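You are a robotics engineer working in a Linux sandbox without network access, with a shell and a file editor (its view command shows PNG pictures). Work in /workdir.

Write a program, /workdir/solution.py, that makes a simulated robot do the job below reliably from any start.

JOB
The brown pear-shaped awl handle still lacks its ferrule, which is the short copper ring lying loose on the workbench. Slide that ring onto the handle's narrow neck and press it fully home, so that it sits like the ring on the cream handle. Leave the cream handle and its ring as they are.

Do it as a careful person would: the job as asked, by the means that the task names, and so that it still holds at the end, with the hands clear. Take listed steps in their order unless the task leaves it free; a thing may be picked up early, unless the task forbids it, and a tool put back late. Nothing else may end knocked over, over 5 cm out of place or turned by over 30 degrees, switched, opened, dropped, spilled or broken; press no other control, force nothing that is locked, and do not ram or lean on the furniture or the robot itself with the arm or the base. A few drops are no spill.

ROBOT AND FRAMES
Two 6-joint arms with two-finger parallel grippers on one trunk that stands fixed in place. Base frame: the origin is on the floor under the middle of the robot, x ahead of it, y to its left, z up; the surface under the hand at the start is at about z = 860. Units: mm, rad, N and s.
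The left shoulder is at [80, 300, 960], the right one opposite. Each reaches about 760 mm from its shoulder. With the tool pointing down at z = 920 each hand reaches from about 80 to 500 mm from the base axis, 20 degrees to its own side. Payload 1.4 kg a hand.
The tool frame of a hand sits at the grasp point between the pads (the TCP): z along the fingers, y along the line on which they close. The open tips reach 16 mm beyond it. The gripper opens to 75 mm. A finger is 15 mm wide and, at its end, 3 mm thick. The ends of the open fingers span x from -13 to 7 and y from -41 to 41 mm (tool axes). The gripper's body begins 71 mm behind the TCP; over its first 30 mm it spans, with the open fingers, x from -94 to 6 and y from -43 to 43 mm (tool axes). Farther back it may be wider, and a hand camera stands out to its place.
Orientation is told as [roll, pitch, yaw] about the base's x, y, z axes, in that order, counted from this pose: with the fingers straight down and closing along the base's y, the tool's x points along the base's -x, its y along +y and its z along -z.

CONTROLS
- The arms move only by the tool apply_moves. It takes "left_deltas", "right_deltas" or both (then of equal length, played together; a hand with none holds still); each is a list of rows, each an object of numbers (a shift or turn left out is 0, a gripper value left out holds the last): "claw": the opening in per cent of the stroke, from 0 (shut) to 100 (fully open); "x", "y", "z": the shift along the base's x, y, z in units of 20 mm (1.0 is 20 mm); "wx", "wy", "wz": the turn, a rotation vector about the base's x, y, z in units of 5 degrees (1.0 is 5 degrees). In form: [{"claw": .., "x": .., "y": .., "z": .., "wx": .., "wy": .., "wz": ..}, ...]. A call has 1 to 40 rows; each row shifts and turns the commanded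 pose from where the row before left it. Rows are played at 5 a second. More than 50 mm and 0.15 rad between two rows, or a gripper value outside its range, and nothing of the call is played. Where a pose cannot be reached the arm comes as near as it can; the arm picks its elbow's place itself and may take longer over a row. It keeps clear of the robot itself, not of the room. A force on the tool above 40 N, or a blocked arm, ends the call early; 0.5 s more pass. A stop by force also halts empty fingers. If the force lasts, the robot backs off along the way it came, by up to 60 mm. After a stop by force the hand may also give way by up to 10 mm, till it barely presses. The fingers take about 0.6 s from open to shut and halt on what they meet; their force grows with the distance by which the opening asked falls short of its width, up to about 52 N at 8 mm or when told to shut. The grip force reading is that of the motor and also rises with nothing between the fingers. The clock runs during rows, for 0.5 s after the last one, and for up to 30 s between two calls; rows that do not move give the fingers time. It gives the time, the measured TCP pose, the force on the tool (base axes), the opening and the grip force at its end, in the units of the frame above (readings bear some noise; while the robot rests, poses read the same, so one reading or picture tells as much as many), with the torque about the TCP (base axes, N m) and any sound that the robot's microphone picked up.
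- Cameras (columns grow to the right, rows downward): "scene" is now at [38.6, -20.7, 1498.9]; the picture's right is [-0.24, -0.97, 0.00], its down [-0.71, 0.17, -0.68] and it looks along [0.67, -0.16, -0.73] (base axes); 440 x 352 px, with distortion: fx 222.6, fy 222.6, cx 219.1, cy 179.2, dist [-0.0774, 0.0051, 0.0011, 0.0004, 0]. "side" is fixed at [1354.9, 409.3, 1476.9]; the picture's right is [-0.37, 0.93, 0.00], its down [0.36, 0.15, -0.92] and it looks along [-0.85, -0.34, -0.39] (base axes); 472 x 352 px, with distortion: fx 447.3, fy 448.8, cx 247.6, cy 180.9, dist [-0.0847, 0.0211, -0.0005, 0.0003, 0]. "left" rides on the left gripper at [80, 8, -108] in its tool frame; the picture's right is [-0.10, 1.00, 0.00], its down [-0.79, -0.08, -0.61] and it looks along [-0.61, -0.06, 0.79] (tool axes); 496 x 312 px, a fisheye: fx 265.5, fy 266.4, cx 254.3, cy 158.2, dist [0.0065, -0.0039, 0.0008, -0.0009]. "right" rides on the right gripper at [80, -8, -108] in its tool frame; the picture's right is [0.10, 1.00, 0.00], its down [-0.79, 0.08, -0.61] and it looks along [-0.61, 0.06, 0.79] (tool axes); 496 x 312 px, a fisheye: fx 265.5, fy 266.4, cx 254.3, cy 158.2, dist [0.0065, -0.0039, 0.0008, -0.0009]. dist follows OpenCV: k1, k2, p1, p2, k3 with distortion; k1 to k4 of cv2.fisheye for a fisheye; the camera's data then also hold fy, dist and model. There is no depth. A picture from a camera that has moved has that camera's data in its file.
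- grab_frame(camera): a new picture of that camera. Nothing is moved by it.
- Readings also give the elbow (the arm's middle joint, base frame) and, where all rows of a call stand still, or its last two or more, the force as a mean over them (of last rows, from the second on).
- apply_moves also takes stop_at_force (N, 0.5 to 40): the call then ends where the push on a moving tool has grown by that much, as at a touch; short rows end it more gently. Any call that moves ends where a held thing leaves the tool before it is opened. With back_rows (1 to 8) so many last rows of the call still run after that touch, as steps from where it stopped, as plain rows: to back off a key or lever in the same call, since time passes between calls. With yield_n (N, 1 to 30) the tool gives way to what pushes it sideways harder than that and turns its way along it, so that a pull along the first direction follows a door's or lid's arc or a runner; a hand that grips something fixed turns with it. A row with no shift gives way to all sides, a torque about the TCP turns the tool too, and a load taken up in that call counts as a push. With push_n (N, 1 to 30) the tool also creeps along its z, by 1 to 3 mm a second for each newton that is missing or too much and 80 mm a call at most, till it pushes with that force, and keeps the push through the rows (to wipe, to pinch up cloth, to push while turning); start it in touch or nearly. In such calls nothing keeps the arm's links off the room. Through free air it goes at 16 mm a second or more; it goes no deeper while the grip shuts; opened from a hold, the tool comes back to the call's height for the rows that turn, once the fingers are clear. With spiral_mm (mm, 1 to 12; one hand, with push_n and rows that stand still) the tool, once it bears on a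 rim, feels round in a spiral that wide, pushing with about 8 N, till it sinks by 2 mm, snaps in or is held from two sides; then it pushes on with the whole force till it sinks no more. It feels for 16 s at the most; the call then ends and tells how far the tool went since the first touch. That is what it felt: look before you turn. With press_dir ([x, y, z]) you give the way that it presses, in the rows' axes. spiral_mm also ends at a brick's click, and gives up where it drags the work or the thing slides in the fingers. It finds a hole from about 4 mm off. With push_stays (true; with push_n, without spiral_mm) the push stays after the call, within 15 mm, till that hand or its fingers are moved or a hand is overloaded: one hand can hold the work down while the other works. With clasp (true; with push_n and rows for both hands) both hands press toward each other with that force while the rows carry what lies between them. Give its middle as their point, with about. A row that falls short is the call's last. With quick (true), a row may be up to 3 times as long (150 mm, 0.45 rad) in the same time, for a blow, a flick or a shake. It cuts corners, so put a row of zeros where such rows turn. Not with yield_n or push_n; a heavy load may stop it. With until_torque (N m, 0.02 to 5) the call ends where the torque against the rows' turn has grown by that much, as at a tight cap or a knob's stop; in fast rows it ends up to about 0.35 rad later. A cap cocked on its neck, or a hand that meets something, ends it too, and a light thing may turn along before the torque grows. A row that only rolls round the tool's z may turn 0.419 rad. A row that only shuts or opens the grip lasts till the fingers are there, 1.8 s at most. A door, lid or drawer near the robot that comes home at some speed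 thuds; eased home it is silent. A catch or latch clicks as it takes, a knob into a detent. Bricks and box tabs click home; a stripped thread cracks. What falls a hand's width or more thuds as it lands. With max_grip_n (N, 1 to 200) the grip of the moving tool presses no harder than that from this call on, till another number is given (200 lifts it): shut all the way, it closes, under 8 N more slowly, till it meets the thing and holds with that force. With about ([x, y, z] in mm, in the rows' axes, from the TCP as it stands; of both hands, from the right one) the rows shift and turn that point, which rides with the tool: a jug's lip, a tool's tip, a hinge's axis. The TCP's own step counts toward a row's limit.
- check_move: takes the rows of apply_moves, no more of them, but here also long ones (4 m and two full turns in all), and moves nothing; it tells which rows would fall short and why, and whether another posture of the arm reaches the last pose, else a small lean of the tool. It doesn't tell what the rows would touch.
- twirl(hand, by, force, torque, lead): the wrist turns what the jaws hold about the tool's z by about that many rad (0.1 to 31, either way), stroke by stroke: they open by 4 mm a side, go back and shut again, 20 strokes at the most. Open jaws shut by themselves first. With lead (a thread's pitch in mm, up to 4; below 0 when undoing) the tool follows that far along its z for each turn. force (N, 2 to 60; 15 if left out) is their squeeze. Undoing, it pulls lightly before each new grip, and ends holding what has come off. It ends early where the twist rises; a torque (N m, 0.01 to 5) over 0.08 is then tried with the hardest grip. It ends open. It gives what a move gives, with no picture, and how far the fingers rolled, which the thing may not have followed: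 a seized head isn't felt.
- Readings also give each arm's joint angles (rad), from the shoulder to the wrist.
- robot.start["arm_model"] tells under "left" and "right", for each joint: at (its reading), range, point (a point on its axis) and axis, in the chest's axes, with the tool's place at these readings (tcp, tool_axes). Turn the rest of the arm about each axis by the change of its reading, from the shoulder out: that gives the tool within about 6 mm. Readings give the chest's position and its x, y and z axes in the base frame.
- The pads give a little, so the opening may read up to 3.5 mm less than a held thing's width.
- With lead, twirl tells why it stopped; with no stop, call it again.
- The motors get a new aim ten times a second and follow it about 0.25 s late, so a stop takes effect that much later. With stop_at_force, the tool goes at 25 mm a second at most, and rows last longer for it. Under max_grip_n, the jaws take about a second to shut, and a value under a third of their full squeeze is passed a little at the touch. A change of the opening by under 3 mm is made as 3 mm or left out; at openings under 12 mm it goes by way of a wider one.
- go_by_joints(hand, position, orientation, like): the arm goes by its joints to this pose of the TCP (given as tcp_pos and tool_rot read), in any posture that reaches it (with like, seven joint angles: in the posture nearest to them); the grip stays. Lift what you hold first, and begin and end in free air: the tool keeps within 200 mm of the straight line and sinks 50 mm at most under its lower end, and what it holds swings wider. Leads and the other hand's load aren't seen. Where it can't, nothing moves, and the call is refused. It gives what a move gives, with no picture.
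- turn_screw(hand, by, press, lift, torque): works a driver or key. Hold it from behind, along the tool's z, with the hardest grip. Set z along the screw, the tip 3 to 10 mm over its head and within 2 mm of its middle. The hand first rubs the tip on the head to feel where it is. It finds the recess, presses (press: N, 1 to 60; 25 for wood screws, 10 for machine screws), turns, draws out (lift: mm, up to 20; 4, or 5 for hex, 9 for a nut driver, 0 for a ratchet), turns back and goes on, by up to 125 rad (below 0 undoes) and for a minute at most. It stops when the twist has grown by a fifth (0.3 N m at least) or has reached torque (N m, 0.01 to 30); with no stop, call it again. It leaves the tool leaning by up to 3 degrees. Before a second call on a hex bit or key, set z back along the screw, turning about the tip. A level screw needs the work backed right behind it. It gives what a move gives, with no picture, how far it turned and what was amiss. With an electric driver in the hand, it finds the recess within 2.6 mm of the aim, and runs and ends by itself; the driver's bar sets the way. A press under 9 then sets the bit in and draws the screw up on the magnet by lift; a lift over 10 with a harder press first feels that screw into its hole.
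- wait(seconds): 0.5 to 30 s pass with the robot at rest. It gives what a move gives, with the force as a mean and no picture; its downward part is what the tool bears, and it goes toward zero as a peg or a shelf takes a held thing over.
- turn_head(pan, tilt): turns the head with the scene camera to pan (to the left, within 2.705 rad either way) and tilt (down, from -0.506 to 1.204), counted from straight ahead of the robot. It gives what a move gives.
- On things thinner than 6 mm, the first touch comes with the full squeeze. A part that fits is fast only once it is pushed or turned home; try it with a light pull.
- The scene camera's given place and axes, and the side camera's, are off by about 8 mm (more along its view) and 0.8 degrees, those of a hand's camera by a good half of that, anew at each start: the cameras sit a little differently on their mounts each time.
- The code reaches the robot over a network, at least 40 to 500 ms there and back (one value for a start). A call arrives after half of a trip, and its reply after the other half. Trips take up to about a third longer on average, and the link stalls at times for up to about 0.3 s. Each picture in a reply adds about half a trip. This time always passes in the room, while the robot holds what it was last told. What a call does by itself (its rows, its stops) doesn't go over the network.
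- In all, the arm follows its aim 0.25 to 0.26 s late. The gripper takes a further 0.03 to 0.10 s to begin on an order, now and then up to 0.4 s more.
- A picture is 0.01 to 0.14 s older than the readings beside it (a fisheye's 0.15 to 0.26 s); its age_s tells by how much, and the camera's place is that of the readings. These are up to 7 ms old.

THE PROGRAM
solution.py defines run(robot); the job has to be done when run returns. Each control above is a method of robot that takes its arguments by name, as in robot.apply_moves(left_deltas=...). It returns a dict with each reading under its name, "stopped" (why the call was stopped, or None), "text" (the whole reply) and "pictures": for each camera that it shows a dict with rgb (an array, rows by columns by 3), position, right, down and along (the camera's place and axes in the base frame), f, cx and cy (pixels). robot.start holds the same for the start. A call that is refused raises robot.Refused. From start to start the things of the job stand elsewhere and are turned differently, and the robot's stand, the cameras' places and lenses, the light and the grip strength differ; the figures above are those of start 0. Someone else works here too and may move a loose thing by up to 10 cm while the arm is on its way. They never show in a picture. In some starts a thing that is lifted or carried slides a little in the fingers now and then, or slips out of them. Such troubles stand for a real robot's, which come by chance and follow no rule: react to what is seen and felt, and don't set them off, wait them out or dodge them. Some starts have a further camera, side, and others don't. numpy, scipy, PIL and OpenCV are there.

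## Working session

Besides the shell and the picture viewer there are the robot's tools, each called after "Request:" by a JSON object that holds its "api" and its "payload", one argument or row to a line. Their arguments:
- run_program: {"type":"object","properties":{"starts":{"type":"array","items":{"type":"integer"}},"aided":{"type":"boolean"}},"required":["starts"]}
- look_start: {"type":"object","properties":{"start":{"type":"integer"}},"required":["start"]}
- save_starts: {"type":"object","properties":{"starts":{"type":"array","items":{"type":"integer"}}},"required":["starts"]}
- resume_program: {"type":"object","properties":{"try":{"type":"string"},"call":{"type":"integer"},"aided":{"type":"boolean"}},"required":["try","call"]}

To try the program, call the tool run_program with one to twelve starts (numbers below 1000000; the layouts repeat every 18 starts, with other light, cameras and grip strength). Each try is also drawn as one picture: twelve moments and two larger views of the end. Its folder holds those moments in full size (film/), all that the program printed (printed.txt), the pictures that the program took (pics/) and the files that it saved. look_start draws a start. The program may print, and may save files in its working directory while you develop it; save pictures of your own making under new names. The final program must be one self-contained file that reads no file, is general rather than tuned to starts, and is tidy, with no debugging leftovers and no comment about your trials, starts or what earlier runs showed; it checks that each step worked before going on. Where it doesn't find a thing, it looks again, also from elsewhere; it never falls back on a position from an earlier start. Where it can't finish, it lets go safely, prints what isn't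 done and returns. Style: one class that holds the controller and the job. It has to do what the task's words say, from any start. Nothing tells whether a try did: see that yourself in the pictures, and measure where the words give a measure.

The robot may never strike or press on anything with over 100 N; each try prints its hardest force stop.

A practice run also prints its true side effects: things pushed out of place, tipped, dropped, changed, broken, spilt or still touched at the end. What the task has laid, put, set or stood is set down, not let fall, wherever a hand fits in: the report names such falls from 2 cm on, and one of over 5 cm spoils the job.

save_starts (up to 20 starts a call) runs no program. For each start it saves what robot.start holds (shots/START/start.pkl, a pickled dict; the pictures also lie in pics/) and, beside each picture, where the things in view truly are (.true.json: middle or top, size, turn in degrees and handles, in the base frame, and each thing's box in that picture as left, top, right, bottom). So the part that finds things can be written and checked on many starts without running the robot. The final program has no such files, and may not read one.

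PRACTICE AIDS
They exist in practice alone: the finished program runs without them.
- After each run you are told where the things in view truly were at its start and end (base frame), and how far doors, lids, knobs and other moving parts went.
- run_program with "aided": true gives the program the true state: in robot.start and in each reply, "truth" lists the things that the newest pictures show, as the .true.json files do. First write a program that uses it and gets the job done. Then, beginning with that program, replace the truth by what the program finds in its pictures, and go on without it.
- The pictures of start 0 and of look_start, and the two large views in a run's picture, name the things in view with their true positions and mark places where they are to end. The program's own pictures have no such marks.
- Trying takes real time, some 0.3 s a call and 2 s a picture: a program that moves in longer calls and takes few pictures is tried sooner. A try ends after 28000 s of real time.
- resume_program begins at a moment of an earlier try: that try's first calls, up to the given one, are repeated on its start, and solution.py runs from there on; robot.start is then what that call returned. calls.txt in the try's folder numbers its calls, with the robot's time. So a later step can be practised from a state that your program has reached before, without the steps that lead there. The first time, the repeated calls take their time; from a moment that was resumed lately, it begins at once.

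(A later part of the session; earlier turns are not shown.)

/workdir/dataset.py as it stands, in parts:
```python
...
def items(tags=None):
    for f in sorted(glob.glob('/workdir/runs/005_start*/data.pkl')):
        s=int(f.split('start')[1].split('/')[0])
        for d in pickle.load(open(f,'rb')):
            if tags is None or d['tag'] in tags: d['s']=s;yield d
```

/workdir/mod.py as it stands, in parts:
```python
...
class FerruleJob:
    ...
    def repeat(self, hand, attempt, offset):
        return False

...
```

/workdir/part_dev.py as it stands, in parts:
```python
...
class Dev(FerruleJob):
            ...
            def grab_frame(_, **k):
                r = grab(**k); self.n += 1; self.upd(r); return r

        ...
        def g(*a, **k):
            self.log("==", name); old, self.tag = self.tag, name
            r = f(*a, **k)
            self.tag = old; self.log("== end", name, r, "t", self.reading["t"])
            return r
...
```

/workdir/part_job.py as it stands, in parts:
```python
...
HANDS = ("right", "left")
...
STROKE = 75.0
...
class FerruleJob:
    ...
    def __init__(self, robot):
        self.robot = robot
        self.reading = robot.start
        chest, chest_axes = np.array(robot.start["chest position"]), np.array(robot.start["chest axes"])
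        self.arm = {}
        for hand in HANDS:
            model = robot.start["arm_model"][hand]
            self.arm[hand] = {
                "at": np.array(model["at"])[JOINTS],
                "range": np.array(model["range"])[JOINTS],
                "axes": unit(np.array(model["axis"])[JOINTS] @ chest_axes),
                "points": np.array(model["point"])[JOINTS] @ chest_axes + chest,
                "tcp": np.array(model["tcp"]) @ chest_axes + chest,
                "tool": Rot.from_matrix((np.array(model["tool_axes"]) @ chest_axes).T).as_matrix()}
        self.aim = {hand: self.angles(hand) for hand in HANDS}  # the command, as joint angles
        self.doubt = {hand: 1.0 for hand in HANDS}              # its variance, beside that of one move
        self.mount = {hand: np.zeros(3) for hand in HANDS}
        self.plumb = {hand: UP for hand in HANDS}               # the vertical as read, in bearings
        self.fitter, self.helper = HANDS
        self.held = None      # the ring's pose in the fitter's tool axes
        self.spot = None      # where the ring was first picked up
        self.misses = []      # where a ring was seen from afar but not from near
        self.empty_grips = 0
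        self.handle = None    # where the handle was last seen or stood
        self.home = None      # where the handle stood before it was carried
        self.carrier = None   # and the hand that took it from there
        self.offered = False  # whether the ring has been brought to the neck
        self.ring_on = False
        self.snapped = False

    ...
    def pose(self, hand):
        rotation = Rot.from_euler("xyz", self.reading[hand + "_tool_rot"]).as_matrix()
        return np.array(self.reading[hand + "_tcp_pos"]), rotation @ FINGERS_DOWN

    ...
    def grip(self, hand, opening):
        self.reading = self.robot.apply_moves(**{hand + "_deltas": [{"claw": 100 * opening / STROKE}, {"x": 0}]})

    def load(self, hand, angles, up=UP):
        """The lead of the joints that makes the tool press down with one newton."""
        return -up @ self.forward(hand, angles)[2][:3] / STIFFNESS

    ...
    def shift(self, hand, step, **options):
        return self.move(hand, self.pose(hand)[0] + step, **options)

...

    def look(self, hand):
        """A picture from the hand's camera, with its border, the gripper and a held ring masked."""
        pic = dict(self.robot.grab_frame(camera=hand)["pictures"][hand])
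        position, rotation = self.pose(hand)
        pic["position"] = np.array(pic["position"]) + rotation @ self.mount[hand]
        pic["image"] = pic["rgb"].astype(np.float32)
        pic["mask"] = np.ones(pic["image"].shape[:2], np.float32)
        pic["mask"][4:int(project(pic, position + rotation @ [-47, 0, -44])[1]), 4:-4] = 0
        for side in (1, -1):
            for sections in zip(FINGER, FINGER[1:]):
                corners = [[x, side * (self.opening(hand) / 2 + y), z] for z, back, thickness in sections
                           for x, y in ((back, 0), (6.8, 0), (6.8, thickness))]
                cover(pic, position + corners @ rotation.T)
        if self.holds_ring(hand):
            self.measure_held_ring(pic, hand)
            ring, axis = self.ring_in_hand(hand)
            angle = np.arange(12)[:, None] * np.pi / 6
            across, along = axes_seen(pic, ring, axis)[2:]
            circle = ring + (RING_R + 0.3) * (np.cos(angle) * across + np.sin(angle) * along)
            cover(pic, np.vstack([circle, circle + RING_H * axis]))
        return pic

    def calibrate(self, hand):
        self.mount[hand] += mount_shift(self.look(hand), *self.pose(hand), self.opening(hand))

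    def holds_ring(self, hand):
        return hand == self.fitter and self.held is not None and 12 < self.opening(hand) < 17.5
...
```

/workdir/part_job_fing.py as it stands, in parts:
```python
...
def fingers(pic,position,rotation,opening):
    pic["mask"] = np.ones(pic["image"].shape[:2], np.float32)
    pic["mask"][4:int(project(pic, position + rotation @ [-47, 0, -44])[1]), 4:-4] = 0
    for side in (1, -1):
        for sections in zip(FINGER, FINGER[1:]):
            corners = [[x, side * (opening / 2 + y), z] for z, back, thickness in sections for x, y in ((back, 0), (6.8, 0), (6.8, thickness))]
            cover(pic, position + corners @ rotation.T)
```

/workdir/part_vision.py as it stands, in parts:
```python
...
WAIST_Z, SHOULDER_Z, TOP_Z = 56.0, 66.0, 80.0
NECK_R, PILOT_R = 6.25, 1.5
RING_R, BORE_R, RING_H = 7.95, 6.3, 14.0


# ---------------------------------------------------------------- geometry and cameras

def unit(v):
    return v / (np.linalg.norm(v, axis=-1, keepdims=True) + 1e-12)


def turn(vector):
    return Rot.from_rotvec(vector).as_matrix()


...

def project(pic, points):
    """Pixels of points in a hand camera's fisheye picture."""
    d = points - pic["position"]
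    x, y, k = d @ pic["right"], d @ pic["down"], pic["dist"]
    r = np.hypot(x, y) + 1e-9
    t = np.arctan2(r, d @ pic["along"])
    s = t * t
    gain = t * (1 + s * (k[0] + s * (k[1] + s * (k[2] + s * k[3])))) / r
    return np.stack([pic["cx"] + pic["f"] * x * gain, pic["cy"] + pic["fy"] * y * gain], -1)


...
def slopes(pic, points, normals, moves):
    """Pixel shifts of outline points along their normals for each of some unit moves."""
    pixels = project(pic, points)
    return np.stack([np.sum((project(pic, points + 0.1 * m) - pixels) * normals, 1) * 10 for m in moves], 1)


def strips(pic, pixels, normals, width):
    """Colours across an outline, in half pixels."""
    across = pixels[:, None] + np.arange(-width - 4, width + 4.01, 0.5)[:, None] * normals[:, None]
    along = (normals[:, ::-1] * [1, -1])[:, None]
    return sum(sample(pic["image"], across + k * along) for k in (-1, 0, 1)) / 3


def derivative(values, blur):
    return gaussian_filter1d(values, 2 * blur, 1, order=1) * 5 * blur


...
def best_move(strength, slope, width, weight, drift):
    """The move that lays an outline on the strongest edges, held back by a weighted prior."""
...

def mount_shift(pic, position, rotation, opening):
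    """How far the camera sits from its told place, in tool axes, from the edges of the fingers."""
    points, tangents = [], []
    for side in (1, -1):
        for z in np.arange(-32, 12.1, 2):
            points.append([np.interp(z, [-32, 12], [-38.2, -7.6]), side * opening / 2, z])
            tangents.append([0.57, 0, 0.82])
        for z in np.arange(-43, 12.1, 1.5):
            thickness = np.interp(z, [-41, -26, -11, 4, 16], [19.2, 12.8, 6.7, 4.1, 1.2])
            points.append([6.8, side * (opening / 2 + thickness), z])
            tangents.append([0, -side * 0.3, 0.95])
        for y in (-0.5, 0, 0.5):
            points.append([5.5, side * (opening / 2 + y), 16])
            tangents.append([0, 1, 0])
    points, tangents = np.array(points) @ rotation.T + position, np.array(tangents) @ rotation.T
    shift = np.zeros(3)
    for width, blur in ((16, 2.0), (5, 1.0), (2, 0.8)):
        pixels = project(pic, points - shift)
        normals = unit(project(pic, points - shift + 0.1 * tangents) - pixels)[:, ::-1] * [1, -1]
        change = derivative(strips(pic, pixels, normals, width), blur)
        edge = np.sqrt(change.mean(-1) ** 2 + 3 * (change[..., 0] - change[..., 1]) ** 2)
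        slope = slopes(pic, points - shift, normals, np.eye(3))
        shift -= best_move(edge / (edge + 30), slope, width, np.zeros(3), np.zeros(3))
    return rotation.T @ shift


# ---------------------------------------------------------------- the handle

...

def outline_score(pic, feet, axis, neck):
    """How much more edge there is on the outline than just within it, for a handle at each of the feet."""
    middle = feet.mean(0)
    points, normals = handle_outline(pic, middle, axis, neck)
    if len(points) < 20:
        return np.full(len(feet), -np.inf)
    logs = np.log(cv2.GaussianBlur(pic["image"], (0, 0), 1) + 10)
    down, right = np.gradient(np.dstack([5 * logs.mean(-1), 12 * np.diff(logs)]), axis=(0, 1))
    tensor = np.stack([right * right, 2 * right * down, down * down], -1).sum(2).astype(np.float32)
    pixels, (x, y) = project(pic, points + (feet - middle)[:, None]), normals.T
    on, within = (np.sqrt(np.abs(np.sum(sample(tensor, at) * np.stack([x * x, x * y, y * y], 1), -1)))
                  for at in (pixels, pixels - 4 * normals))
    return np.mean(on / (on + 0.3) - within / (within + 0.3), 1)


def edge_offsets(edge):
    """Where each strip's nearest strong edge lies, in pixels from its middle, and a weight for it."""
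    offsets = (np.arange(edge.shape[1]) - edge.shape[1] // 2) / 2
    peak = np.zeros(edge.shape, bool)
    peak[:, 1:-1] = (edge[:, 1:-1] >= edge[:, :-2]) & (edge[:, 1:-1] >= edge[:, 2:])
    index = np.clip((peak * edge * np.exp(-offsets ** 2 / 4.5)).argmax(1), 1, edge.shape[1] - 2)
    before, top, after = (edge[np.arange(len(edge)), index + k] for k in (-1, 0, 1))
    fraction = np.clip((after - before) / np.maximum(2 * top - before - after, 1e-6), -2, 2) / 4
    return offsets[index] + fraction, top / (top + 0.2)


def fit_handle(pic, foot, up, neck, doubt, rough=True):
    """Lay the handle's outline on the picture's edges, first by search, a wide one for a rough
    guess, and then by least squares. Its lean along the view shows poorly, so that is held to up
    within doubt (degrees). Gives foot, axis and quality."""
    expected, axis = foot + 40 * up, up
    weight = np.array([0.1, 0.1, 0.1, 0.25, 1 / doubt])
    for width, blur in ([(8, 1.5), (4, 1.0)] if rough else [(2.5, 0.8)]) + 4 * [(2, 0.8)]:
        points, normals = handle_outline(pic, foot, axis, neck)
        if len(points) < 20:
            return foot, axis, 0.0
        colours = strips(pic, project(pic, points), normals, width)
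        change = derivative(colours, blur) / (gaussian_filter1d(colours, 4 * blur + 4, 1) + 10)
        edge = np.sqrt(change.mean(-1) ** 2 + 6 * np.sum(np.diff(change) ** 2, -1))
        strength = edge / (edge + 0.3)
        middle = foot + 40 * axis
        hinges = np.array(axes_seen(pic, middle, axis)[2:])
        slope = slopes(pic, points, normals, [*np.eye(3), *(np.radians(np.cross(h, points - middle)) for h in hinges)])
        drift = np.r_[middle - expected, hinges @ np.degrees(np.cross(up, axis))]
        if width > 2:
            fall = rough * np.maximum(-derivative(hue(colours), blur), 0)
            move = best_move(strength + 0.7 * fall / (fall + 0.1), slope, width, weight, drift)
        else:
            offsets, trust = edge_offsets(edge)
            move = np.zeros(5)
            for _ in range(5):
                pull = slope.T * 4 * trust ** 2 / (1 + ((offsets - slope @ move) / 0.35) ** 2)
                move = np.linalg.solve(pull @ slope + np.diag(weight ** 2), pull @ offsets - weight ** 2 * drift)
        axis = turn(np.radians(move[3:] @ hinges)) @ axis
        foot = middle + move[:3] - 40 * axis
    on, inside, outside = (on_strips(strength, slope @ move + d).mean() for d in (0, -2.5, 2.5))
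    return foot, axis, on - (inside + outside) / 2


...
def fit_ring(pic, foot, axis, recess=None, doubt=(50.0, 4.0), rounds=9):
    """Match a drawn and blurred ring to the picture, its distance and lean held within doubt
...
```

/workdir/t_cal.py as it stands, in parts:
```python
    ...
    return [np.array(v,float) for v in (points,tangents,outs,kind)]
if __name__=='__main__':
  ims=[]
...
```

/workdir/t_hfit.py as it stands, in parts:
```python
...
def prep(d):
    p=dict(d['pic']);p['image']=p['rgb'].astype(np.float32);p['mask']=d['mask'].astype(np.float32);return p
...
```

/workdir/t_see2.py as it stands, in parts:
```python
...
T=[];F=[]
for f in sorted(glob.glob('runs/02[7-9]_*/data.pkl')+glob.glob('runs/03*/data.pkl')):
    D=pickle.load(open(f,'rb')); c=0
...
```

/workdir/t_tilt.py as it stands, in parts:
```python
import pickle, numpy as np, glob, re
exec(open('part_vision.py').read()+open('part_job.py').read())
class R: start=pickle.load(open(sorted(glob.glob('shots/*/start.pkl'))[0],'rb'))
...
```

View /workdir/v205.png

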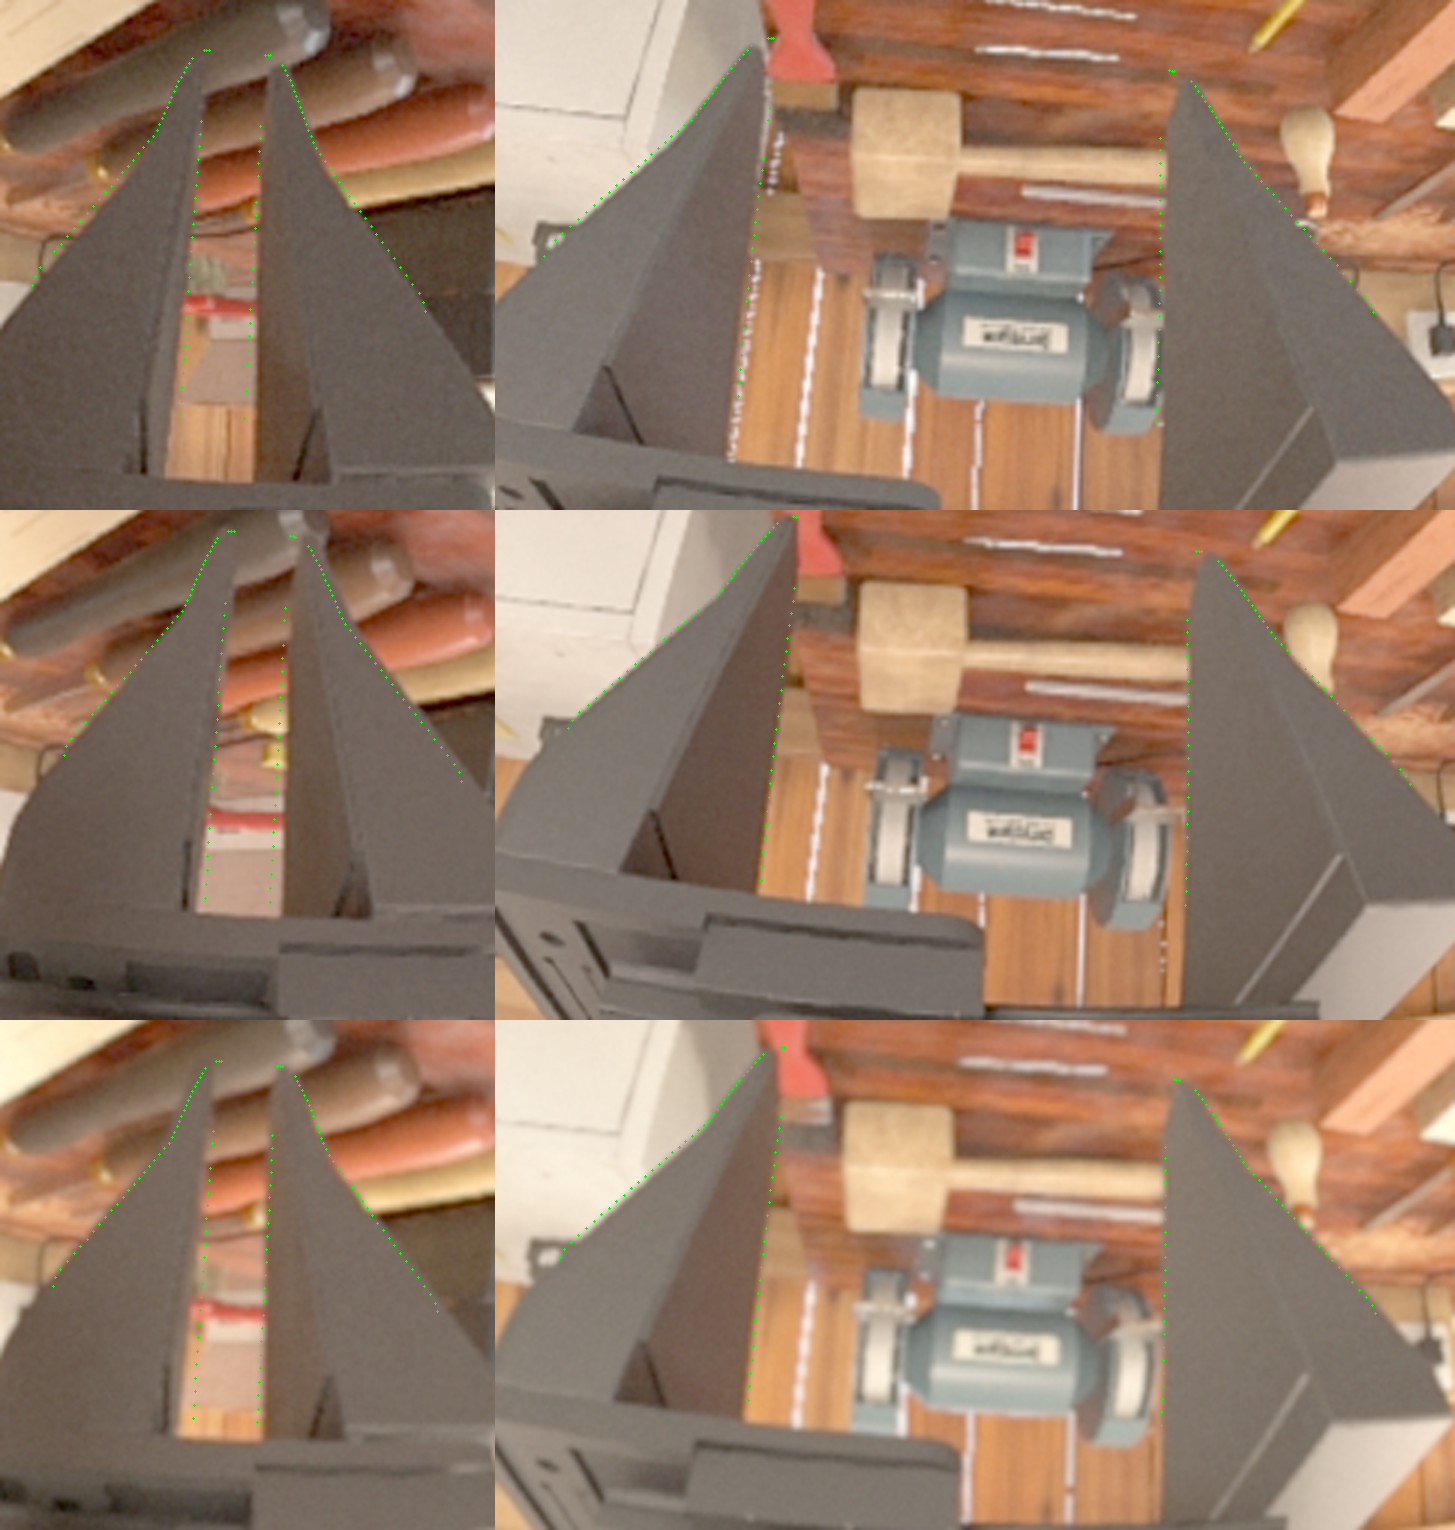

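```bash
cd /workdir && cat > t_cal2.py <<'E'
import pickle, cv2, numpy as np, sys, glob, os
from part_vision import *
np.set_printoptions(suppress=True,precision=2,linewidth=200)
if not os.path.exists('cal_data.pkl'):
    data={}
    for f in sorted(glob.glob('runs/02[89]_*/data.pkl')+glob.glob('runs/03*/data.pkl')):
        D=pickle.load(open(f,'rb')); s=f.split('start')[1].split('/')[0]
        for cam in ('left','right'):
            ds=[d for d in D if d['cam']==cam]
            if not ds: continue
            def tool(d):
                pos,R=d['pose']; p=d['pic']
                return dict(position=(np.array(p['position'])-pos)@R,**{k:np.array(p[k])@R for k in('right','down','along')},**{k:p[k] for k in('f','fy','cx','cy','dist')})
            c0=tool(ds[0]); groups=[[d for d in ds if lo<d['width']<hi and (d['tag'][:4] not in('carr','put_'))] for lo,hi in((74,76),(36,40),(10,12))]
            groups[2]=[d for d in groups[2] if 'force' not in d]
            pics=[dict(c0,rgb=d['pic']['rgb'],opening=d['width'],tag=d['tag']) for g in groups for d in g[:3]]
            if (s,cam) not in data or len(pics)>=len(data[s,cam]['pics']): data[s,cam]=dict(pics=pics,old=tool(ds[-1])['position']-c0['position'])
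    pickle.dump(data,open('cal_data.pkl','wb'))
data=pickle.load(open('cal_data.pkl','rb'))
ZO=np.array([-43,-34,-26,-18,-11,-4,4,10,14.]); ZI=np.array([-32,-18,-4,12.])
theta=np.r_[np.interp(ZO,[-41,-26,-11,4,16],[19.2,12.8,6.7,4.1,1.2]),np.zeros(4),np.interp(ZI,[-32,12],[-38.2,-7.6]),16,6.8]
zo=np.arange(-43,14.1,1.0); zi=np.arange(-32,12.1,1.5)
def model(th,opening):
    P=[];T=[];O=[]
    for side in (1,-1):
        t=np.interp(zo,ZO,th[:9]); P.append(np.c_[0*zo+th[18],side*(opening/2+t),zo]); T.append(np.c_[0*zo,side*np.gradient(t,zo),0*zo+1]); O.append(0*P[-1]+[0,side,0])
        P.append(np.c_[np.interp(zi,ZI,th[13:17]),side*(opening/2+np.interp(zi,ZI,th[9:13])),zi]); T.append(0*P[-1]+[.57,0,.82]); O.append(0*P[-1]+[0,-side,0])
        y=np.array([.3,.7,1.1]); P.append(np.c_[0*y+5.5,side*(opening/2+y),0*y+th[17]]); T.append(0*P[-1]+[0,1,0]); O.append(0*P[-1]+[0,0,1])
    return np.vstack(P),np.vstack(T),np.vstack(O)
TIPC=np.array([5,0,15.5])
def place(P,x): return (P-TIPC)@turn(np.radians(x[3:6])).T+TIPC+x[:3]
def measure(pic,th,x,width,blur):
    P,T,O=model(th,pic['opening']); Q=place(P,x); px=project(pic,Q)
    n=unit(project(pic,Q+.1*T)-px)[:,::-1]*[1,-1]; n*=np.sign(np.sum(n*(project(pic,Q+.1*O)-px),1,keepdims=True))
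    ch=derivative(strips(pic,px+x[6]*n,n,width),blur)
    edge=np.sqrt(ch.mean(-1)**2+3*(ch[...,0]-ch[...,2])**2)/100
    J=np.c_[slopes(pic,Q,n,[*np.eye(3),*(np.radians(np.cross(h,Q-TIPC)) for h in np.eye(3))]),np.ones(len(Q))]
    return edge,J,P,n,px
def prior(pic):
    A=np.zeros((7,7))
    for k in range(6):
        x=np.zeros(7);x[k]=1e-3; A[:3,k]=(place(pic['position'],x)-pic['position'])*1e3/4
    A[3:6,3:6]=np.eye(3)/.45; A[6,6]=1/.3
    return A
def solve(pics,th,x,rounds=3):
    A=prior(pics[0])
    for r in range(rounds):
        M=[measure(p,th,x,3,.8) for p in pics]; J=np.vstack([m[1] for m in M]); off,tr=edge_offsets(np.vstack([m[0] for m in M])); mv=np.zeros(7)
        for _ in range(6):
            w=tr**2/(1+((off-J@mv)/(.7 if r==0 else .35))**2)*2
            mv=np.linalg.solve(J.T*w@J+A.T@A,J.T*w@off-A.T@A@x)
        x=x+mv
    return x,M,J,off-J@mv,w,A
if __name__=='__main__':
    for v in data.values():
        for p in v['pics']: p['image']=p['rgb'].astype(np.float32)
        v['x']=np.r_[-v['old'],0,0,0,0]
    print(len(data),[len(v['pics']) for v in data.values()])
    th=theta.copy()
    for it in range(7):
        H=np.eye(19)*.3; g=-.3*(th-theta); rs=[]
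        for v in data.values():
            x,M,J,res,w,A=solve(v['pics'],th,v['x'],2); v['x']=x
            K=np.vstack([np.stack([np.sum((project(p,place(model(th+.05*e,p['opening'])[0],x))-m[4])*m[3],1)*20 for e in np.eye(19)],1) for p,m in zip(v['pics'],M)])
            Hxx=J.T*w@J+A.T@A; Hxt=J.T*w@K
            H+=K.T*w@K-Hxt.T@np.linalg.solve(Hxx,Hxt); g+=K.T*w@res-Hxt.T@np.linalg.solve(Hxx,J.T*w@res-A.T@A@x); rs.append(np.median(np.abs(res)))
        th=th+np.linalg.solve(H,g); print(it,np.mean(rs),th)
    X=np.array([v['x'] for v in data.values()]); print('mean',X.mean(0),'sd',X.std(0))
    pickle.dump((th,{k:v['x'] for k,v in data.items()}),open('cal_fit.pkl','wb'))
    for k,v in data.items():
        p=v['pics'][0]; s=unit(TIPC-p['position']); B=np.array([s,np.cross([0,1,0],s),[0,1,0]])
        if k[1]=='right': print(k,len(v['pics']),'new-old (far,perp,y)',B@(v['x'][:3]+v['old']),v['x'][3:])
E
time python3 t_cal2.py
```

```text
70 [3, 8, 3, 9, 3, 9, 3, 9, 9, 3, 3, 8, 2, 8, 3, 8, 3, 8, 3, 8, 3, 8, 3, 8, 3, 9, 6, 9, 3, 8, 3, 8, 3, 8, 3, 9, 3, 8, 3, 8, 3, 8, 3, 9, 3, 8, 3, 9, 3, 9, 2, 8, 3, 9, 6, 9, 3, 9, 2, 8, 2, 8, 2, 8, 2, 8, 2, 8, 2, 8]
0 0.3215511365746031 [ 20.12  16.52  13.21   9.87   7.24   6.01   4.63   3.62   2.5    0.34   0.7    0.16  -0.02 -40.04 -32.02 -20.77  -7.31  16.68   6.68]
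1 0.1816872664173761 [ 20.39  16.68  13.37  10.     7.35   6.13   4.73   3.71   2.86   1.07   1.09   0.29   0.02 -42.52 -33.4  -21.25  -7.08  17.48   7.01]
2 0.1518018381893834 [ 20.54  16.81  13.5   10.14   7.44   6.21   4.81   3.77   2.99   1.59   1.24   0.37   0.02 -44.59 -33.96 -21.57  -7.05  18.15   7.25]
3 0.14305444284607705 [ 20.62  16.89  13.58  10.23   7.49   6.25   4.86   3.81   3.07   1.86   1.31   0.41   0.01 -45.77 -34.27 -21.82  -7.09  18.54   7.37]
4 0.13948858803942132 [ 20.67  16.94  13.63  10.29   7.52   6.27   4.88   3.83   3.1    2.     1.35   0.44  -0.01 -46.39 -34.46 -21.99  -7.16  18.71   7.41]
5 0.13861603004434134 [ 20.7   16.96  13.65  10.32   7.54   6.28   4.9    3.84   3.12   2.07   1.37   0.46  -0.02 -46.72 -34.58 -22.1   -7.22  18.76   7.4 ]
6 0.13884858445622114 [ 20.72  16.98  13.67  10.33   7.55   6.29   4.9    3.84   3.13   2.1    1.38   0.47  -0.02 -46.91 -34.66 -22.18  -7.27  18.75   7.38]
mean [-1.04 -0.35 -0.57  0.07 -0.15  0.03  0.01] sd [4.59 2.62 4.94 0.27 0.25 0.33 0.08]
('41', 'right') 8 new-old (far,perp,y) [-0.75 -2.19 -1.09] [ 0.4   0.44 -0.37 -0.15]
('42', 'right') 9 new-old (far,perp,y) [ 0.39 -0.94 -0.1 ] [ 0.15 -0.37  0.   -0.17]
('44', 'right') 9 new-old (far,perp,y) [-1.36 -2.23  0.26] [ 0.03 -0.36  0.17  0.  ]
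('45', 'right') 9 new-old (far,perp,y) [-1.53 -2.33 -0.22] [ 0.15 -0.64  0.01  0.12]
('49', 'right') 3 new-old (far,perp,y) [-0.61 -1.6  -0.09] [-0.1  -0.4  -0.14  0.04]
('19', 'right') 8 new-old (far,perp,y) [-0.21 -1.78 -0.37] [ 0.23 -0.39 -0.44  0.02]
('43', 'right') 8 new-old (far,perp,y) [-0.56 -2.21  0.17] [ 0.35 -0.49  0.8   0.  ]
('46', 'right') 8 new-old (far,perp,y) [-1.43 -1.88  0.36] [-0.08  0.05 -0.2   0.03]
('50', 'right') 8 new-old (far,perp,y) [-0.26 -1.7   0.61] [-0.13 -0.59  0.43 -0.13]
('51', 'right') 8 new-old (far,perp,y) [-1.65 -1.78 -0.41] [0.29 0.06 0.05 0.08]
('100', 'right') 8 new-old (far,perp,y) [-1.48 -2.03  0.56] [-0.28  0.19 -0.03 -0.07]
('101', 'right') 8 new-old (far,perp,y) [ 0.32 -1.78  0.31] [-0.35 -0.19  0.11  0.  ]
('102', 'right') 9 new-old (far,perp,y) [-0.24 -1.46  0.19] [ 0.01 -0.25  0.38  0.01]
('103', 'right') 9 new-old (far,perp,y) [-1.23 -1.23 -0.61] [ 0.24 -0.33 -0.16  0.02]
('104', 'right') 8 new-old (far,perp,y) [-2.28 -1.41 -0.18] [0.51 0.23 0.17 0.06]
('105', 'right') 8 new-old (far,perp,y) [-0.52 -0.88 -0.47] [ 0.08 -0.02  0.07  0.  ]
('106', 'right') 8 new-old (far,perp,y) [-2.3  -1.61 -0.42] [-0.04  0.29 -0.45  0.04]
('107', 'right') 9 new-old (far,perp,y) [-0.46 -1.06 -0.41] [-0.06 -0.04 -0.63 -0.11]
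('108', 'right') 8 new-old (far,perp,y) [-1.46 -1.24  0.23] [ 0.05  0.08  0.51 -0.01]
('109', 'right') 8 new-old (far,perp,y) [-0.03 -1.47  0.05] [-0.51 -0.32 -0.31 -0.  ]
('110', 'right') 8 new-old (far,perp,y) [-1.29 -2.01 -0.2 ] [0.55 0.   0.44 0.15]
('111', 'right') 9 new-old (far,perp,y) [-0.21 -1.44 -0.04] [ 0.04 -0.31 -0.31 -0.15]
('112', 'right') 8 new-old (far,perp,y) [-0.79 -2.23  0.39] [-0.12 -0.66  0.37 -0.06]
('113', 'right') 9 new-old (far,perp,y) [-1.17 -1.82 -0.17] [ 0.3  -0.18 -0.13  0.12]
('114', 'right') 9 new-old (far,perp,y) [-1.45 -1.64  0.03] [-0.01  0.02 -0.09  0.1 ]
('115', 'right') 8 new-old (far,perp,y) [-1.47 -1.39 -0.98] [ 0.34 -0.04 -0.78 -0.02]
('116', 'right') 9 new-old (far,perp,y) [-1.11 -1.17  0.01] [-0.25  0.21 -0.07 -0.11]
('117', 'right') 9 new-old (far,perp,y) [-0.9  -1.37 -0.5 ] [ 0.02  0.02 -0.46  0.08]
('126', 'right') 9 new-old (far,perp,y) [-0.1  -1.51 -0.02] [-0.05 -0.36 -0.41 -0.06]
('205', 'right') 8 new-old (far,perp,y) [-3.79 -2.93  0.08] [ 0.04 -0.57 -0.11  0.01]
('223', 'right') 8 new-old (far,perp,y) [-0.29 -1.16  1.11] [-0.33 -0.02  0.2  -0.05]
('241', 'right') 8 new-old (far,perp,y) [-1.34 -1.6   0.38] [ 0.03 -0.03  0.92 -0.03]
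('259', 'right') 8 new-old (far,perp,y) [ 0.24 -1.59 -0.03] [ 0.16 -0.09 -0.47 -0.01]
('277', 'right') 8 new-old (far,perp,y) [ 0.19 -1.51 -0.63] [ 0.9  -0.67  0.3  -0.12]
('295', 'right') 8 new-old (far,perp,y) [-1.09 -2.21  0.24] [ 0.57 -0.59  0.29  0.06]
real	0m20.761s
user	0m18.814s
sys	0m1.933s
```

```bash
cd /workdir && cp part_vision.py part_vision_v6.py && python3 - <<'E'
s=open('part_vision.py').read()
a=s.index('def mount_shift('); b=s.index('# ---------------------------------------------------------------- the handle')
new='''def edge_offsets(edge):
    """Where each strip's nearest strong edge lies, in pixels from its middle, and a weight for it."""
    offsets = (np.arange(edge.shape[1]) - edge.shape[1] // 2) / 2
    peak = np.zeros(edge.shape, bool)
    peak[:, 1:-1] = (edge[:, 1:-1] >= edge[:, :-2]) & (edge[:, 1:-1] >= edge[:, 2:])
    index = np.clip((peak * edge * np.exp(-offsets ** 2 / 4.5)).argmax(1), 1, edge.shape[1] - 2)
    before, top, after = (edge[np.arange(len(edge)), index + k] for k in (-1, 0, 1))
    fraction = np.clip((after - before) / np.maximum(2 * top - before - after, 1e-6), -2, 2) / 4
    return offsets[index] + fraction, top / (top + 0.2)


def nearest_move(edge, slope, weight, drift):
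    """The move that lays an outline on the nearest edges, held back by a weighted prior."""
    offsets, trust = edge_offsets(edge)
    move = np.zeros(len(weight))
    for _ in range(5):
        pull = slope.T * 4 * trust ** 2 / (1 + ((offsets - slope @ move) / 0.35) ** 2)
        move = np.linalg.solve(pull @ slope + np.diag(weight ** 2), pull @ offsets - weight ** 2 * drift)
    return move


# ---------------------------------------------------------------- the fingers

def finger_outline(opening):
    """Points on the fingers' silhouette and the way along it at each, in tool axes."""
    lines = [(np.linspace(start, end, count) + [0, opening / 2, 0]) * [1, side, 1]
             for start, end, count in FINGER_EDGES for side in (1, -1)]
    return np.vstack(lines), unit(np.vstack([np.gradient(line, axis=0) for line in lines]))


def fit_mount(pics, openings):
    """The camera's true place and axes on the gripper, from pictures of the fingers at some
    openings. The pictures' cameras are told in tool axes."""
    camera, drift = moved(pics[0], np.eye(3), 0), np.zeros(6)
    weight = np.repeat([0.25, 2.2], 3)
    for width, blur in [(16, 2.0), (5, 1.0)] + 4 * [(2, 0.8)]:
        edge, slope = [], []
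        for pic, opening in zip(pics, openings):
            pic, (points, tangents) = {**pic, **camera}, finger_outline(opening)
            pixels = project(pic, points)
            normals = unit(project(pic, points + 0.1 * tangents) - pixels)[:, ::-1] * [1, -1]
            change = derivative(strips(pic, pixels, normals, width), blur) / 100
            edge.append(np.sqrt(change.mean(-1) ** 2 + 3 * (change[..., 0] - change[..., 2]) ** 2))
            swings = [np.radians(np.cross(hinge, points - pic["position"])) for hinge in np.eye(3)]
            slope.append(-slopes(pic, points, normals, [*np.eye(3), *swings]))
        edge, slope = np.vstack(edge), np.vstack(slope)
        if width > 2:
            move = np.r_[best_move(edge / (edge + 0.3), slope[:, :3], width, np.zeros(3), 0), 0, 0, 0]
        else:
            move = nearest_move(edge, slope, weight, drift)
        swing = turn(np.radians(move[3:]))
        camera, drift = moved(camera, swing, move[:3] + camera["position"] - swing @ camera["position"]), drift + move
    return camera


'''
s=s[:a]+new+s[b:]
a=s.index('def edge_offsets(',s.index('def outline_score')); b=s.index('def fit_handle(')
s=s[:a]+s[b:]
old=s[s.index('            offsets, trust = edge_offsets(edge)\n            move = np.zeros(5)'):s.index('        axis = turn(np.radians(move[3:] @ hinges)) @ axis')]
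s=s.replace(old,'            move = nearest_move(edge, slope, weight, drift)\n')
s=s.replace('''def project(pic, points):''','''def moved(camera, rotation, shift):
    """A camera's place and axes after a turn and a shift."""
    axes = {key: rotation @ camera[key] for key in ("right", "down", "along")}
    return dict(axes, position=rotation @ camera["position"] + shift)


def project(pic, points):''')
s=s.replace('''RING_R, BORE_R, RING_H = 7.95, 6.3, 14.0
''','''RING_R, BORE_R, RING_H = 7.95, 6.3, 14.0

# The edges of a finger that its hand's camera sees, in tool axes from the pad: ends, points on each.
FINGER_EDGES = [((6.45, 20.7, -44.6), (6.45, 7.9, -13.6), 30), ((6.45, 7.35, -11.6), (6.45, 3.15, 12.4), 24),
                ((-47.9, 2.1, -33.6), (-23.1, 0.5, -5.6), 19), ((-22, 0.45, -4.4), (-8.2, 0, 10.4), 11),
                ((4.6, 0.4, 17.1), (4.6, 1.4, 17.1), 3)]
''')
open('part_vision.py','w').write(s)
E
cat > t_cal3.py <<'E'
import pickle,time
from part_vision import *
from t_cal2 import place,TIPC
np.set_printoptions(suppress=True,precision=2,linewidth=200)
data=pickle.load(open('cal_data.pkl','rb')); th,X=pickle.load(open('cal_fit.pkl','rb'))
res={}
for k,v in data.items():
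    P=v['pics']
    for p in P: p['image']=p['rgb'].astype(np.float32)
    g=[[p for p in P if lo<p['opening']<hi] for lo,hi in((74,76),(36,40),(10,12))]
    if not g[2] or not g[1]: continue
    c0=P[0]; s=unit(TIPC-c0['position']); B=np.array([s,np.cross([0,1,0],s),[0,1,0]])
    def tipseen(c):
        d=TIPC-c['position']; return B@(c0['position']+sum((d@c[a])*unit(c0[a]) for a in('right','down','along'))-TIPC)
    def f(ps): return tipseen(fit_mount(ps,[p['opening'] for p in ps]))
    t=time.time(); full=f(P); t=time.time()-t
    for name,val in dict(old=B@-v['old'],one=f(g[0][:1]),two=f([g[0][0],g[2][0]]),three=f([g[0][0],g[1][0],g[2][0]]),other=f([g[0][-1],g[1][-1],g[2][-1]])).items(): res.setdefault(name,[]).append(val-full)
for n,r in res.items(): r=np.array(r); print(n,len(r),'mean',r.mean(0),'sd',r.std(0),'max',np.abs(r-r.mean(0)).max(0))
print(t)
E
python3 t_cal3.py
```

```text
old 35 mean [0.1  0.07 0.04] sd [0.81 0.43 0.46] max [2.86 1.29 1.17]
one 35 mean [0.03 0.05 0.01] sd [0.2  0.06 0.11] max [0.45 0.13 0.26]
two 35 mean [-0.04  0.04 -0.01] sd [0.13 0.05 0.02] max [0.41 0.13 0.05]
three 35 mean [-0.01  0.02 -0.  ] sd [0.08 0.03 0.02] max [0.23 0.07 0.06]
other 35 mean [-0.03 -0.    0.  ] sd [0.06 0.03 0.01] max [0.17 0.11 0.03]
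0.31256937980651855
```

```bash
cd /workdir && python3 - <<'E'
s=open('part_job.py').read()
def rep(a,b):
    global s
    assert s.count(a)==1,(s.count(a),a)
    s=s.replace(a,b)
rep('''        self.mount = {hand: np.zeros(3) for hand in HANDS}
''','''        self.mount = {}                                         # the hands' cameras, in tool axes
''')
rep('''    def look(self, hand):
        """A picture from the hand's camera, with its border, the gripper and a held ring masked."""
        pic = dict(self.robot.grab_frame(camera=hand)["pictures"][hand])
        position, rotation = self.pose(hand)
        pic["position"] = np.array(pic["position"]) + rotation @ self.mount[hand]
        pic["image"] = pic["rgb"].astype(np.float32)
''','''    def picture(self, hand):
        pic = self.robot.grab_frame(camera=hand)["pictures"][hand]
        return dict(pic, image=pic["rgb"].astype(np.float32))

    def calibrate(self, hand):
        """Measure how the hand's camera sits, against its nearly shut and its open fingers."""
        pics, openings = [], []
        for opening in (14.0, STROKE):
            self.grip(hand, opening)
            pic, (position, rotation) = self.picture(hand), self.pose(hand)
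            pics.append({**pic, **moved(pic, rotation.T, -position @ rotation)})
            openings.append(self.opening(hand))
        self.mount[hand] = fit_mount(pics, openings)

    def look(self, hand):
        """A picture from the hand's camera, with its border, the gripper and a held ring masked."""
        position, rotation = self.pose(hand)
        pic = {**self.picture(hand), **moved(self.mount[hand], rotation, position)}
''')
rep('''    def calibrate(self, hand):
        self.mount[hand] += mount_shift(self.look(hand), *self.pose(hand), self.opening(hand))

''','')
open('part_job.py','w').write(s)
E
cat > t_rec_data.py <<'E'
"""press-phase pictures of all dev runs, with the new calibration"""
import pickle,glob
from part_vision import *
data=pickle.load(open('cal_data.pkl','rb')); mounts={}; out=[]
for f in sorted(glob.glob('runs/02[9]_*/data.pkl')+glob.glob('runs/03[0-6]*/data.pkl')):
    D=pickle.load(open(f,'rb')); s=f.split('start')[1].split('/')[0]
    for d in D:
        if not d['tag'].startswith('press') or d['width']>13: continue
        k=(s,d['cam'])
        if k not in mounts:
            P=data[k]['pics']
            for p in P: p['image']=p['rgb'].astype(np.float32)
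            mounts[k]=fit_mount(P,[p['opening'] for p in P])
        pos,R=d['pose']; d['old']=dict(d['pic']); d['old'].pop('rgb'); d['pic']={**d['pic'],**moved(mounts[k],R,pos)}; d['run']=f.split('/')[1]; out.append(d)
pickle.dump(out,open('press_data.pkl','wb')); print(len(out))
E
python3 t_rec_data.py; cat > t_rec.py <<'E'
import pickle,sys
from part_vision import *
from t_hfit import prep
np.set_printoptions(suppress=True,precision=2,linewidth=200)
D=pickle.load(open('press_data.pkl','rb'))
for d in D:
    if not d['run'].startswith(('034','035','036_start241','036_start223')) or 'fits' not in d: continue
    p=prep(d); _,foot,axis,q=d['fits'][0]; pos,R=d['pose']
    h=(pos+R@[5,0,15.5]-foot)@axis-81.5
    if h<17: continue
    foot,axis,q=fit_handle(p,foot,axis,RING_R,.5)
    base=foot+(SHOULDER_Z+1)*axis; s=unit(base+7*axis-p['position']); v=unit(axis-(axis@s)*s)
    r=[fit_ring(p,base+dz*axis,axis,r0,doubt=(2.,1.)) for dz,r0 in((0,.8),(-1.5,.8),(1.5,.8),(0,1.6),(0,0))]
    print(d['run'][:3],d['run'][-3:],d['n'],d['T']['ring'][2],'h%.0f q%.2f'%(h,q),*['%.1f/%.3f/%.1f'%(x[3],x[2],(x[0]-base)@v) for x in r])
E
python3 t_rec.py
```

```text
358
034 205 47 934.0 h24 q0.24 1.5/0.949/1.6 3.3/0.853/-0.7 1.5/0.955/1.6 4.4/0.866/0.8 1.4/0.942/1.5
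035 205 49 934.0 h17 q0.22 1.2/0.935/-0.7 1.3/0.946/-0.6 -0.3/0.813/-0.4 1.2/0.936/-0.7 -1.3/0.899/-0.7
035 205 82 934.0 h24 q0.23 1.2/0.949/1.4 3.2/0.853/-0.7 1.2/0.953/1.3 6.3/0.882/1.3 1.2/0.946/1.3
035 205 84 934.0 h19 q0.22 1.4/0.948/1.5 3.2/0.854/-0.8 1.4/0.954/1.5 6.5/0.875/1.5 1.3/0.943/1.4
035 205 115 934.0 h24 q0.23 1.8/0.952/1.7 2.8/0.836/-0.8 1.7/0.957/1.6 5.9/0.843/1.4 1.6/0.945/1.6
035 205 117 934.0 h22 q0.21 1.8/0.952/1.7 3.0/0.834/-0.5 1.7/0.956/1.7 5.5/0.838/1.0 1.7/0.950/1.7
035 205 150 934.0 h24 q0.23 1.4/0.940/1.4 3.3/0.844/-1.1 1.3/0.940/1.4 1.9/0.915/1.6 1.3/0.933/1.4
036 223 45 934.0 h25 q0.26 1.5/0.956/1.6 4.2/0.843/-0.5 1.5/0.956/1.6 1.5/0.939/1.6 1.4/0.951/1.5
036 223 67 934.0 h26 q0.26 1.3/0.961/1.5 4.0/0.861/-0.8 1.3/0.958/1.5 2.3/0.893/1.0 1.2/0.959/1.4
036 223 69 934.0 h18 q0.25 1.1/0.946/-0.8 1.3/0.955/-0.6 0.3/0.796/-0.1 1.2/0.949/-0.8 1.1/0.947/-0.8
036 223 81 934.0 h25 q0.26 1.4/0.951/1.5 4.0/0.861/-0.7 1.3/0.950/1.5 1.2/0.937/1.5 1.3/0.948/1.4
036 223 83 934.0 h17 q0.25 -1.3/0.916/-0.9 1.4/0.951/-0.8 0.4/0.707/0.7 1.4/0.951/-1.0 -1.3/0.916/-0.9
036 223 97 934.0 h18 q0.26 1.2/0.941/-1.0 1.2/0.952/-0.8 0.5/0.717/1.0 1.2/0.951/-1.0 1.2/0.941/-1.0
036 223 99 934.0 h22 q0.24 1.1/0.953/-0.9 1.2/0.957/-0.8 0.2/0.752/0.5 1.1/0.957/-0.9 1.1/0.952/-0.9
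036 223 111 934.0 h24 q0.26 1.6/0.952/1.6 3.6/0.821/-0.3 1.6/0.952/1.6 5.2/0.861/1.3 1.6/0.949/1.6
036 223 113 934.0 h21 q0.26 1.6/0.957/1.6 3.6/0.854/-0.4 1.7/0.960/1.6 1.6/0.940/1.6 1.5/0.957/1.5
036 223 127 934.0 h21 q0.26 1.8/0.960/1.7 4.5/0.838/0.5 1.8/0.962/1.7 1.7/0.949/1.7 1.7/0.958/1.7
036 223 129 934.0 h19 q0.24 -1.0/0.928/-0.6 1.7/0.960/-0.7 0.4/0.738/0.2 1.6/0.957/-0.8 -1.0/0.928/-0.7
036 223 143 934.0 h25 q0.27 1.3/0.957/1.4 4.0/0.851/-0.6 1.3/0.959/1.4 4.6/0.902/1.3 1.2/0.954/1.4
036 241 49 934.0 h23 q0.32 -1.1/0.931/-0.8 1.5/0.963/-0.8 1.8/0.750/2.0 1.4/0.964/-0.8 -1.1/0.934/-0.9
036 241 51 934.0 h20 q0.32 1.5/0.958/-0.4 1.6/0.965/-0.4 1.1/0.755/1.9 1.5/0.966/-0.4 -1.0/0.935/-0.4
036 241 65 934.0 h21 q0.32 -1.1/0.936/-0.7 1.7/0.969/-0.7 0.8/0.724/1.9 1.6/0.968/-0.8 -1.0/0.935/-0.7
036 241 67 934.0 h22 q0.30 1.7/0.968/-0.2 1.8/0.968/-0.2 0.1/0.815/0.3 1.7/0.969/-0.2 -0.9/0.942/-0.2
036 241 79 934.0 h21 q0.30 1.6/0.972/-0.1 1.7/0.971/-0.1 -1.0/0.889/-0.1 1.7/0.973/-0.1 -1.0/0.948/-0.0
036 241 81 934.0 h21 q0.33 -1.1/0.948/-0.6 1.7/0.971/-0.6 1.0/0.728/1.9 1.6/0.970/-0.7 -1.1/0.951/-0.6
036 241 95 934.0 h20 q0.31 -1.0/0.942/-0.7 1.7/0.966/-0.6 0.6/0.735/1.7 1.7/0.967/-0.7 -1.0/0.944/-0.7
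036 241 97 934.0 h17 q0.30 -0.8/0.926/-0.9 1.6/0.970/-0.8 0.6/0.716/1.5 1.5/0.969/-0.9 -0.9/0.938/-0.9
036 241 111 934.0 h19 q0.31 0.2/0.919/-0.9 1.7/0.969/-0.9 0.4/0.719/1.5 1.5/0.963/-0.9 -0.9/0.935/-0.9
036 241 113 934.0 h21 q0.31 -1.0/0.937/-0.9 1.6/0.969/-0.8 0.3/0.716/1.5 1.6/0.967/-0.9 -1.0/0.929/-0.9
036 241 127 934.0 h19 q0.31 -1.0/0.944/-0.6 1.7/0.971/-0.6 1.1/0.725/1.9 1.7/0.971/-0.7 -1.0/0.942/-0.6
036 241 129 934.0 h18 q0.31 -1.0/0.945/-0.7 1.7/0.972/-0.6 1.6/0.722/1.9 1.6/0.972/-0.7 -1.0/0.945/-0.7
```

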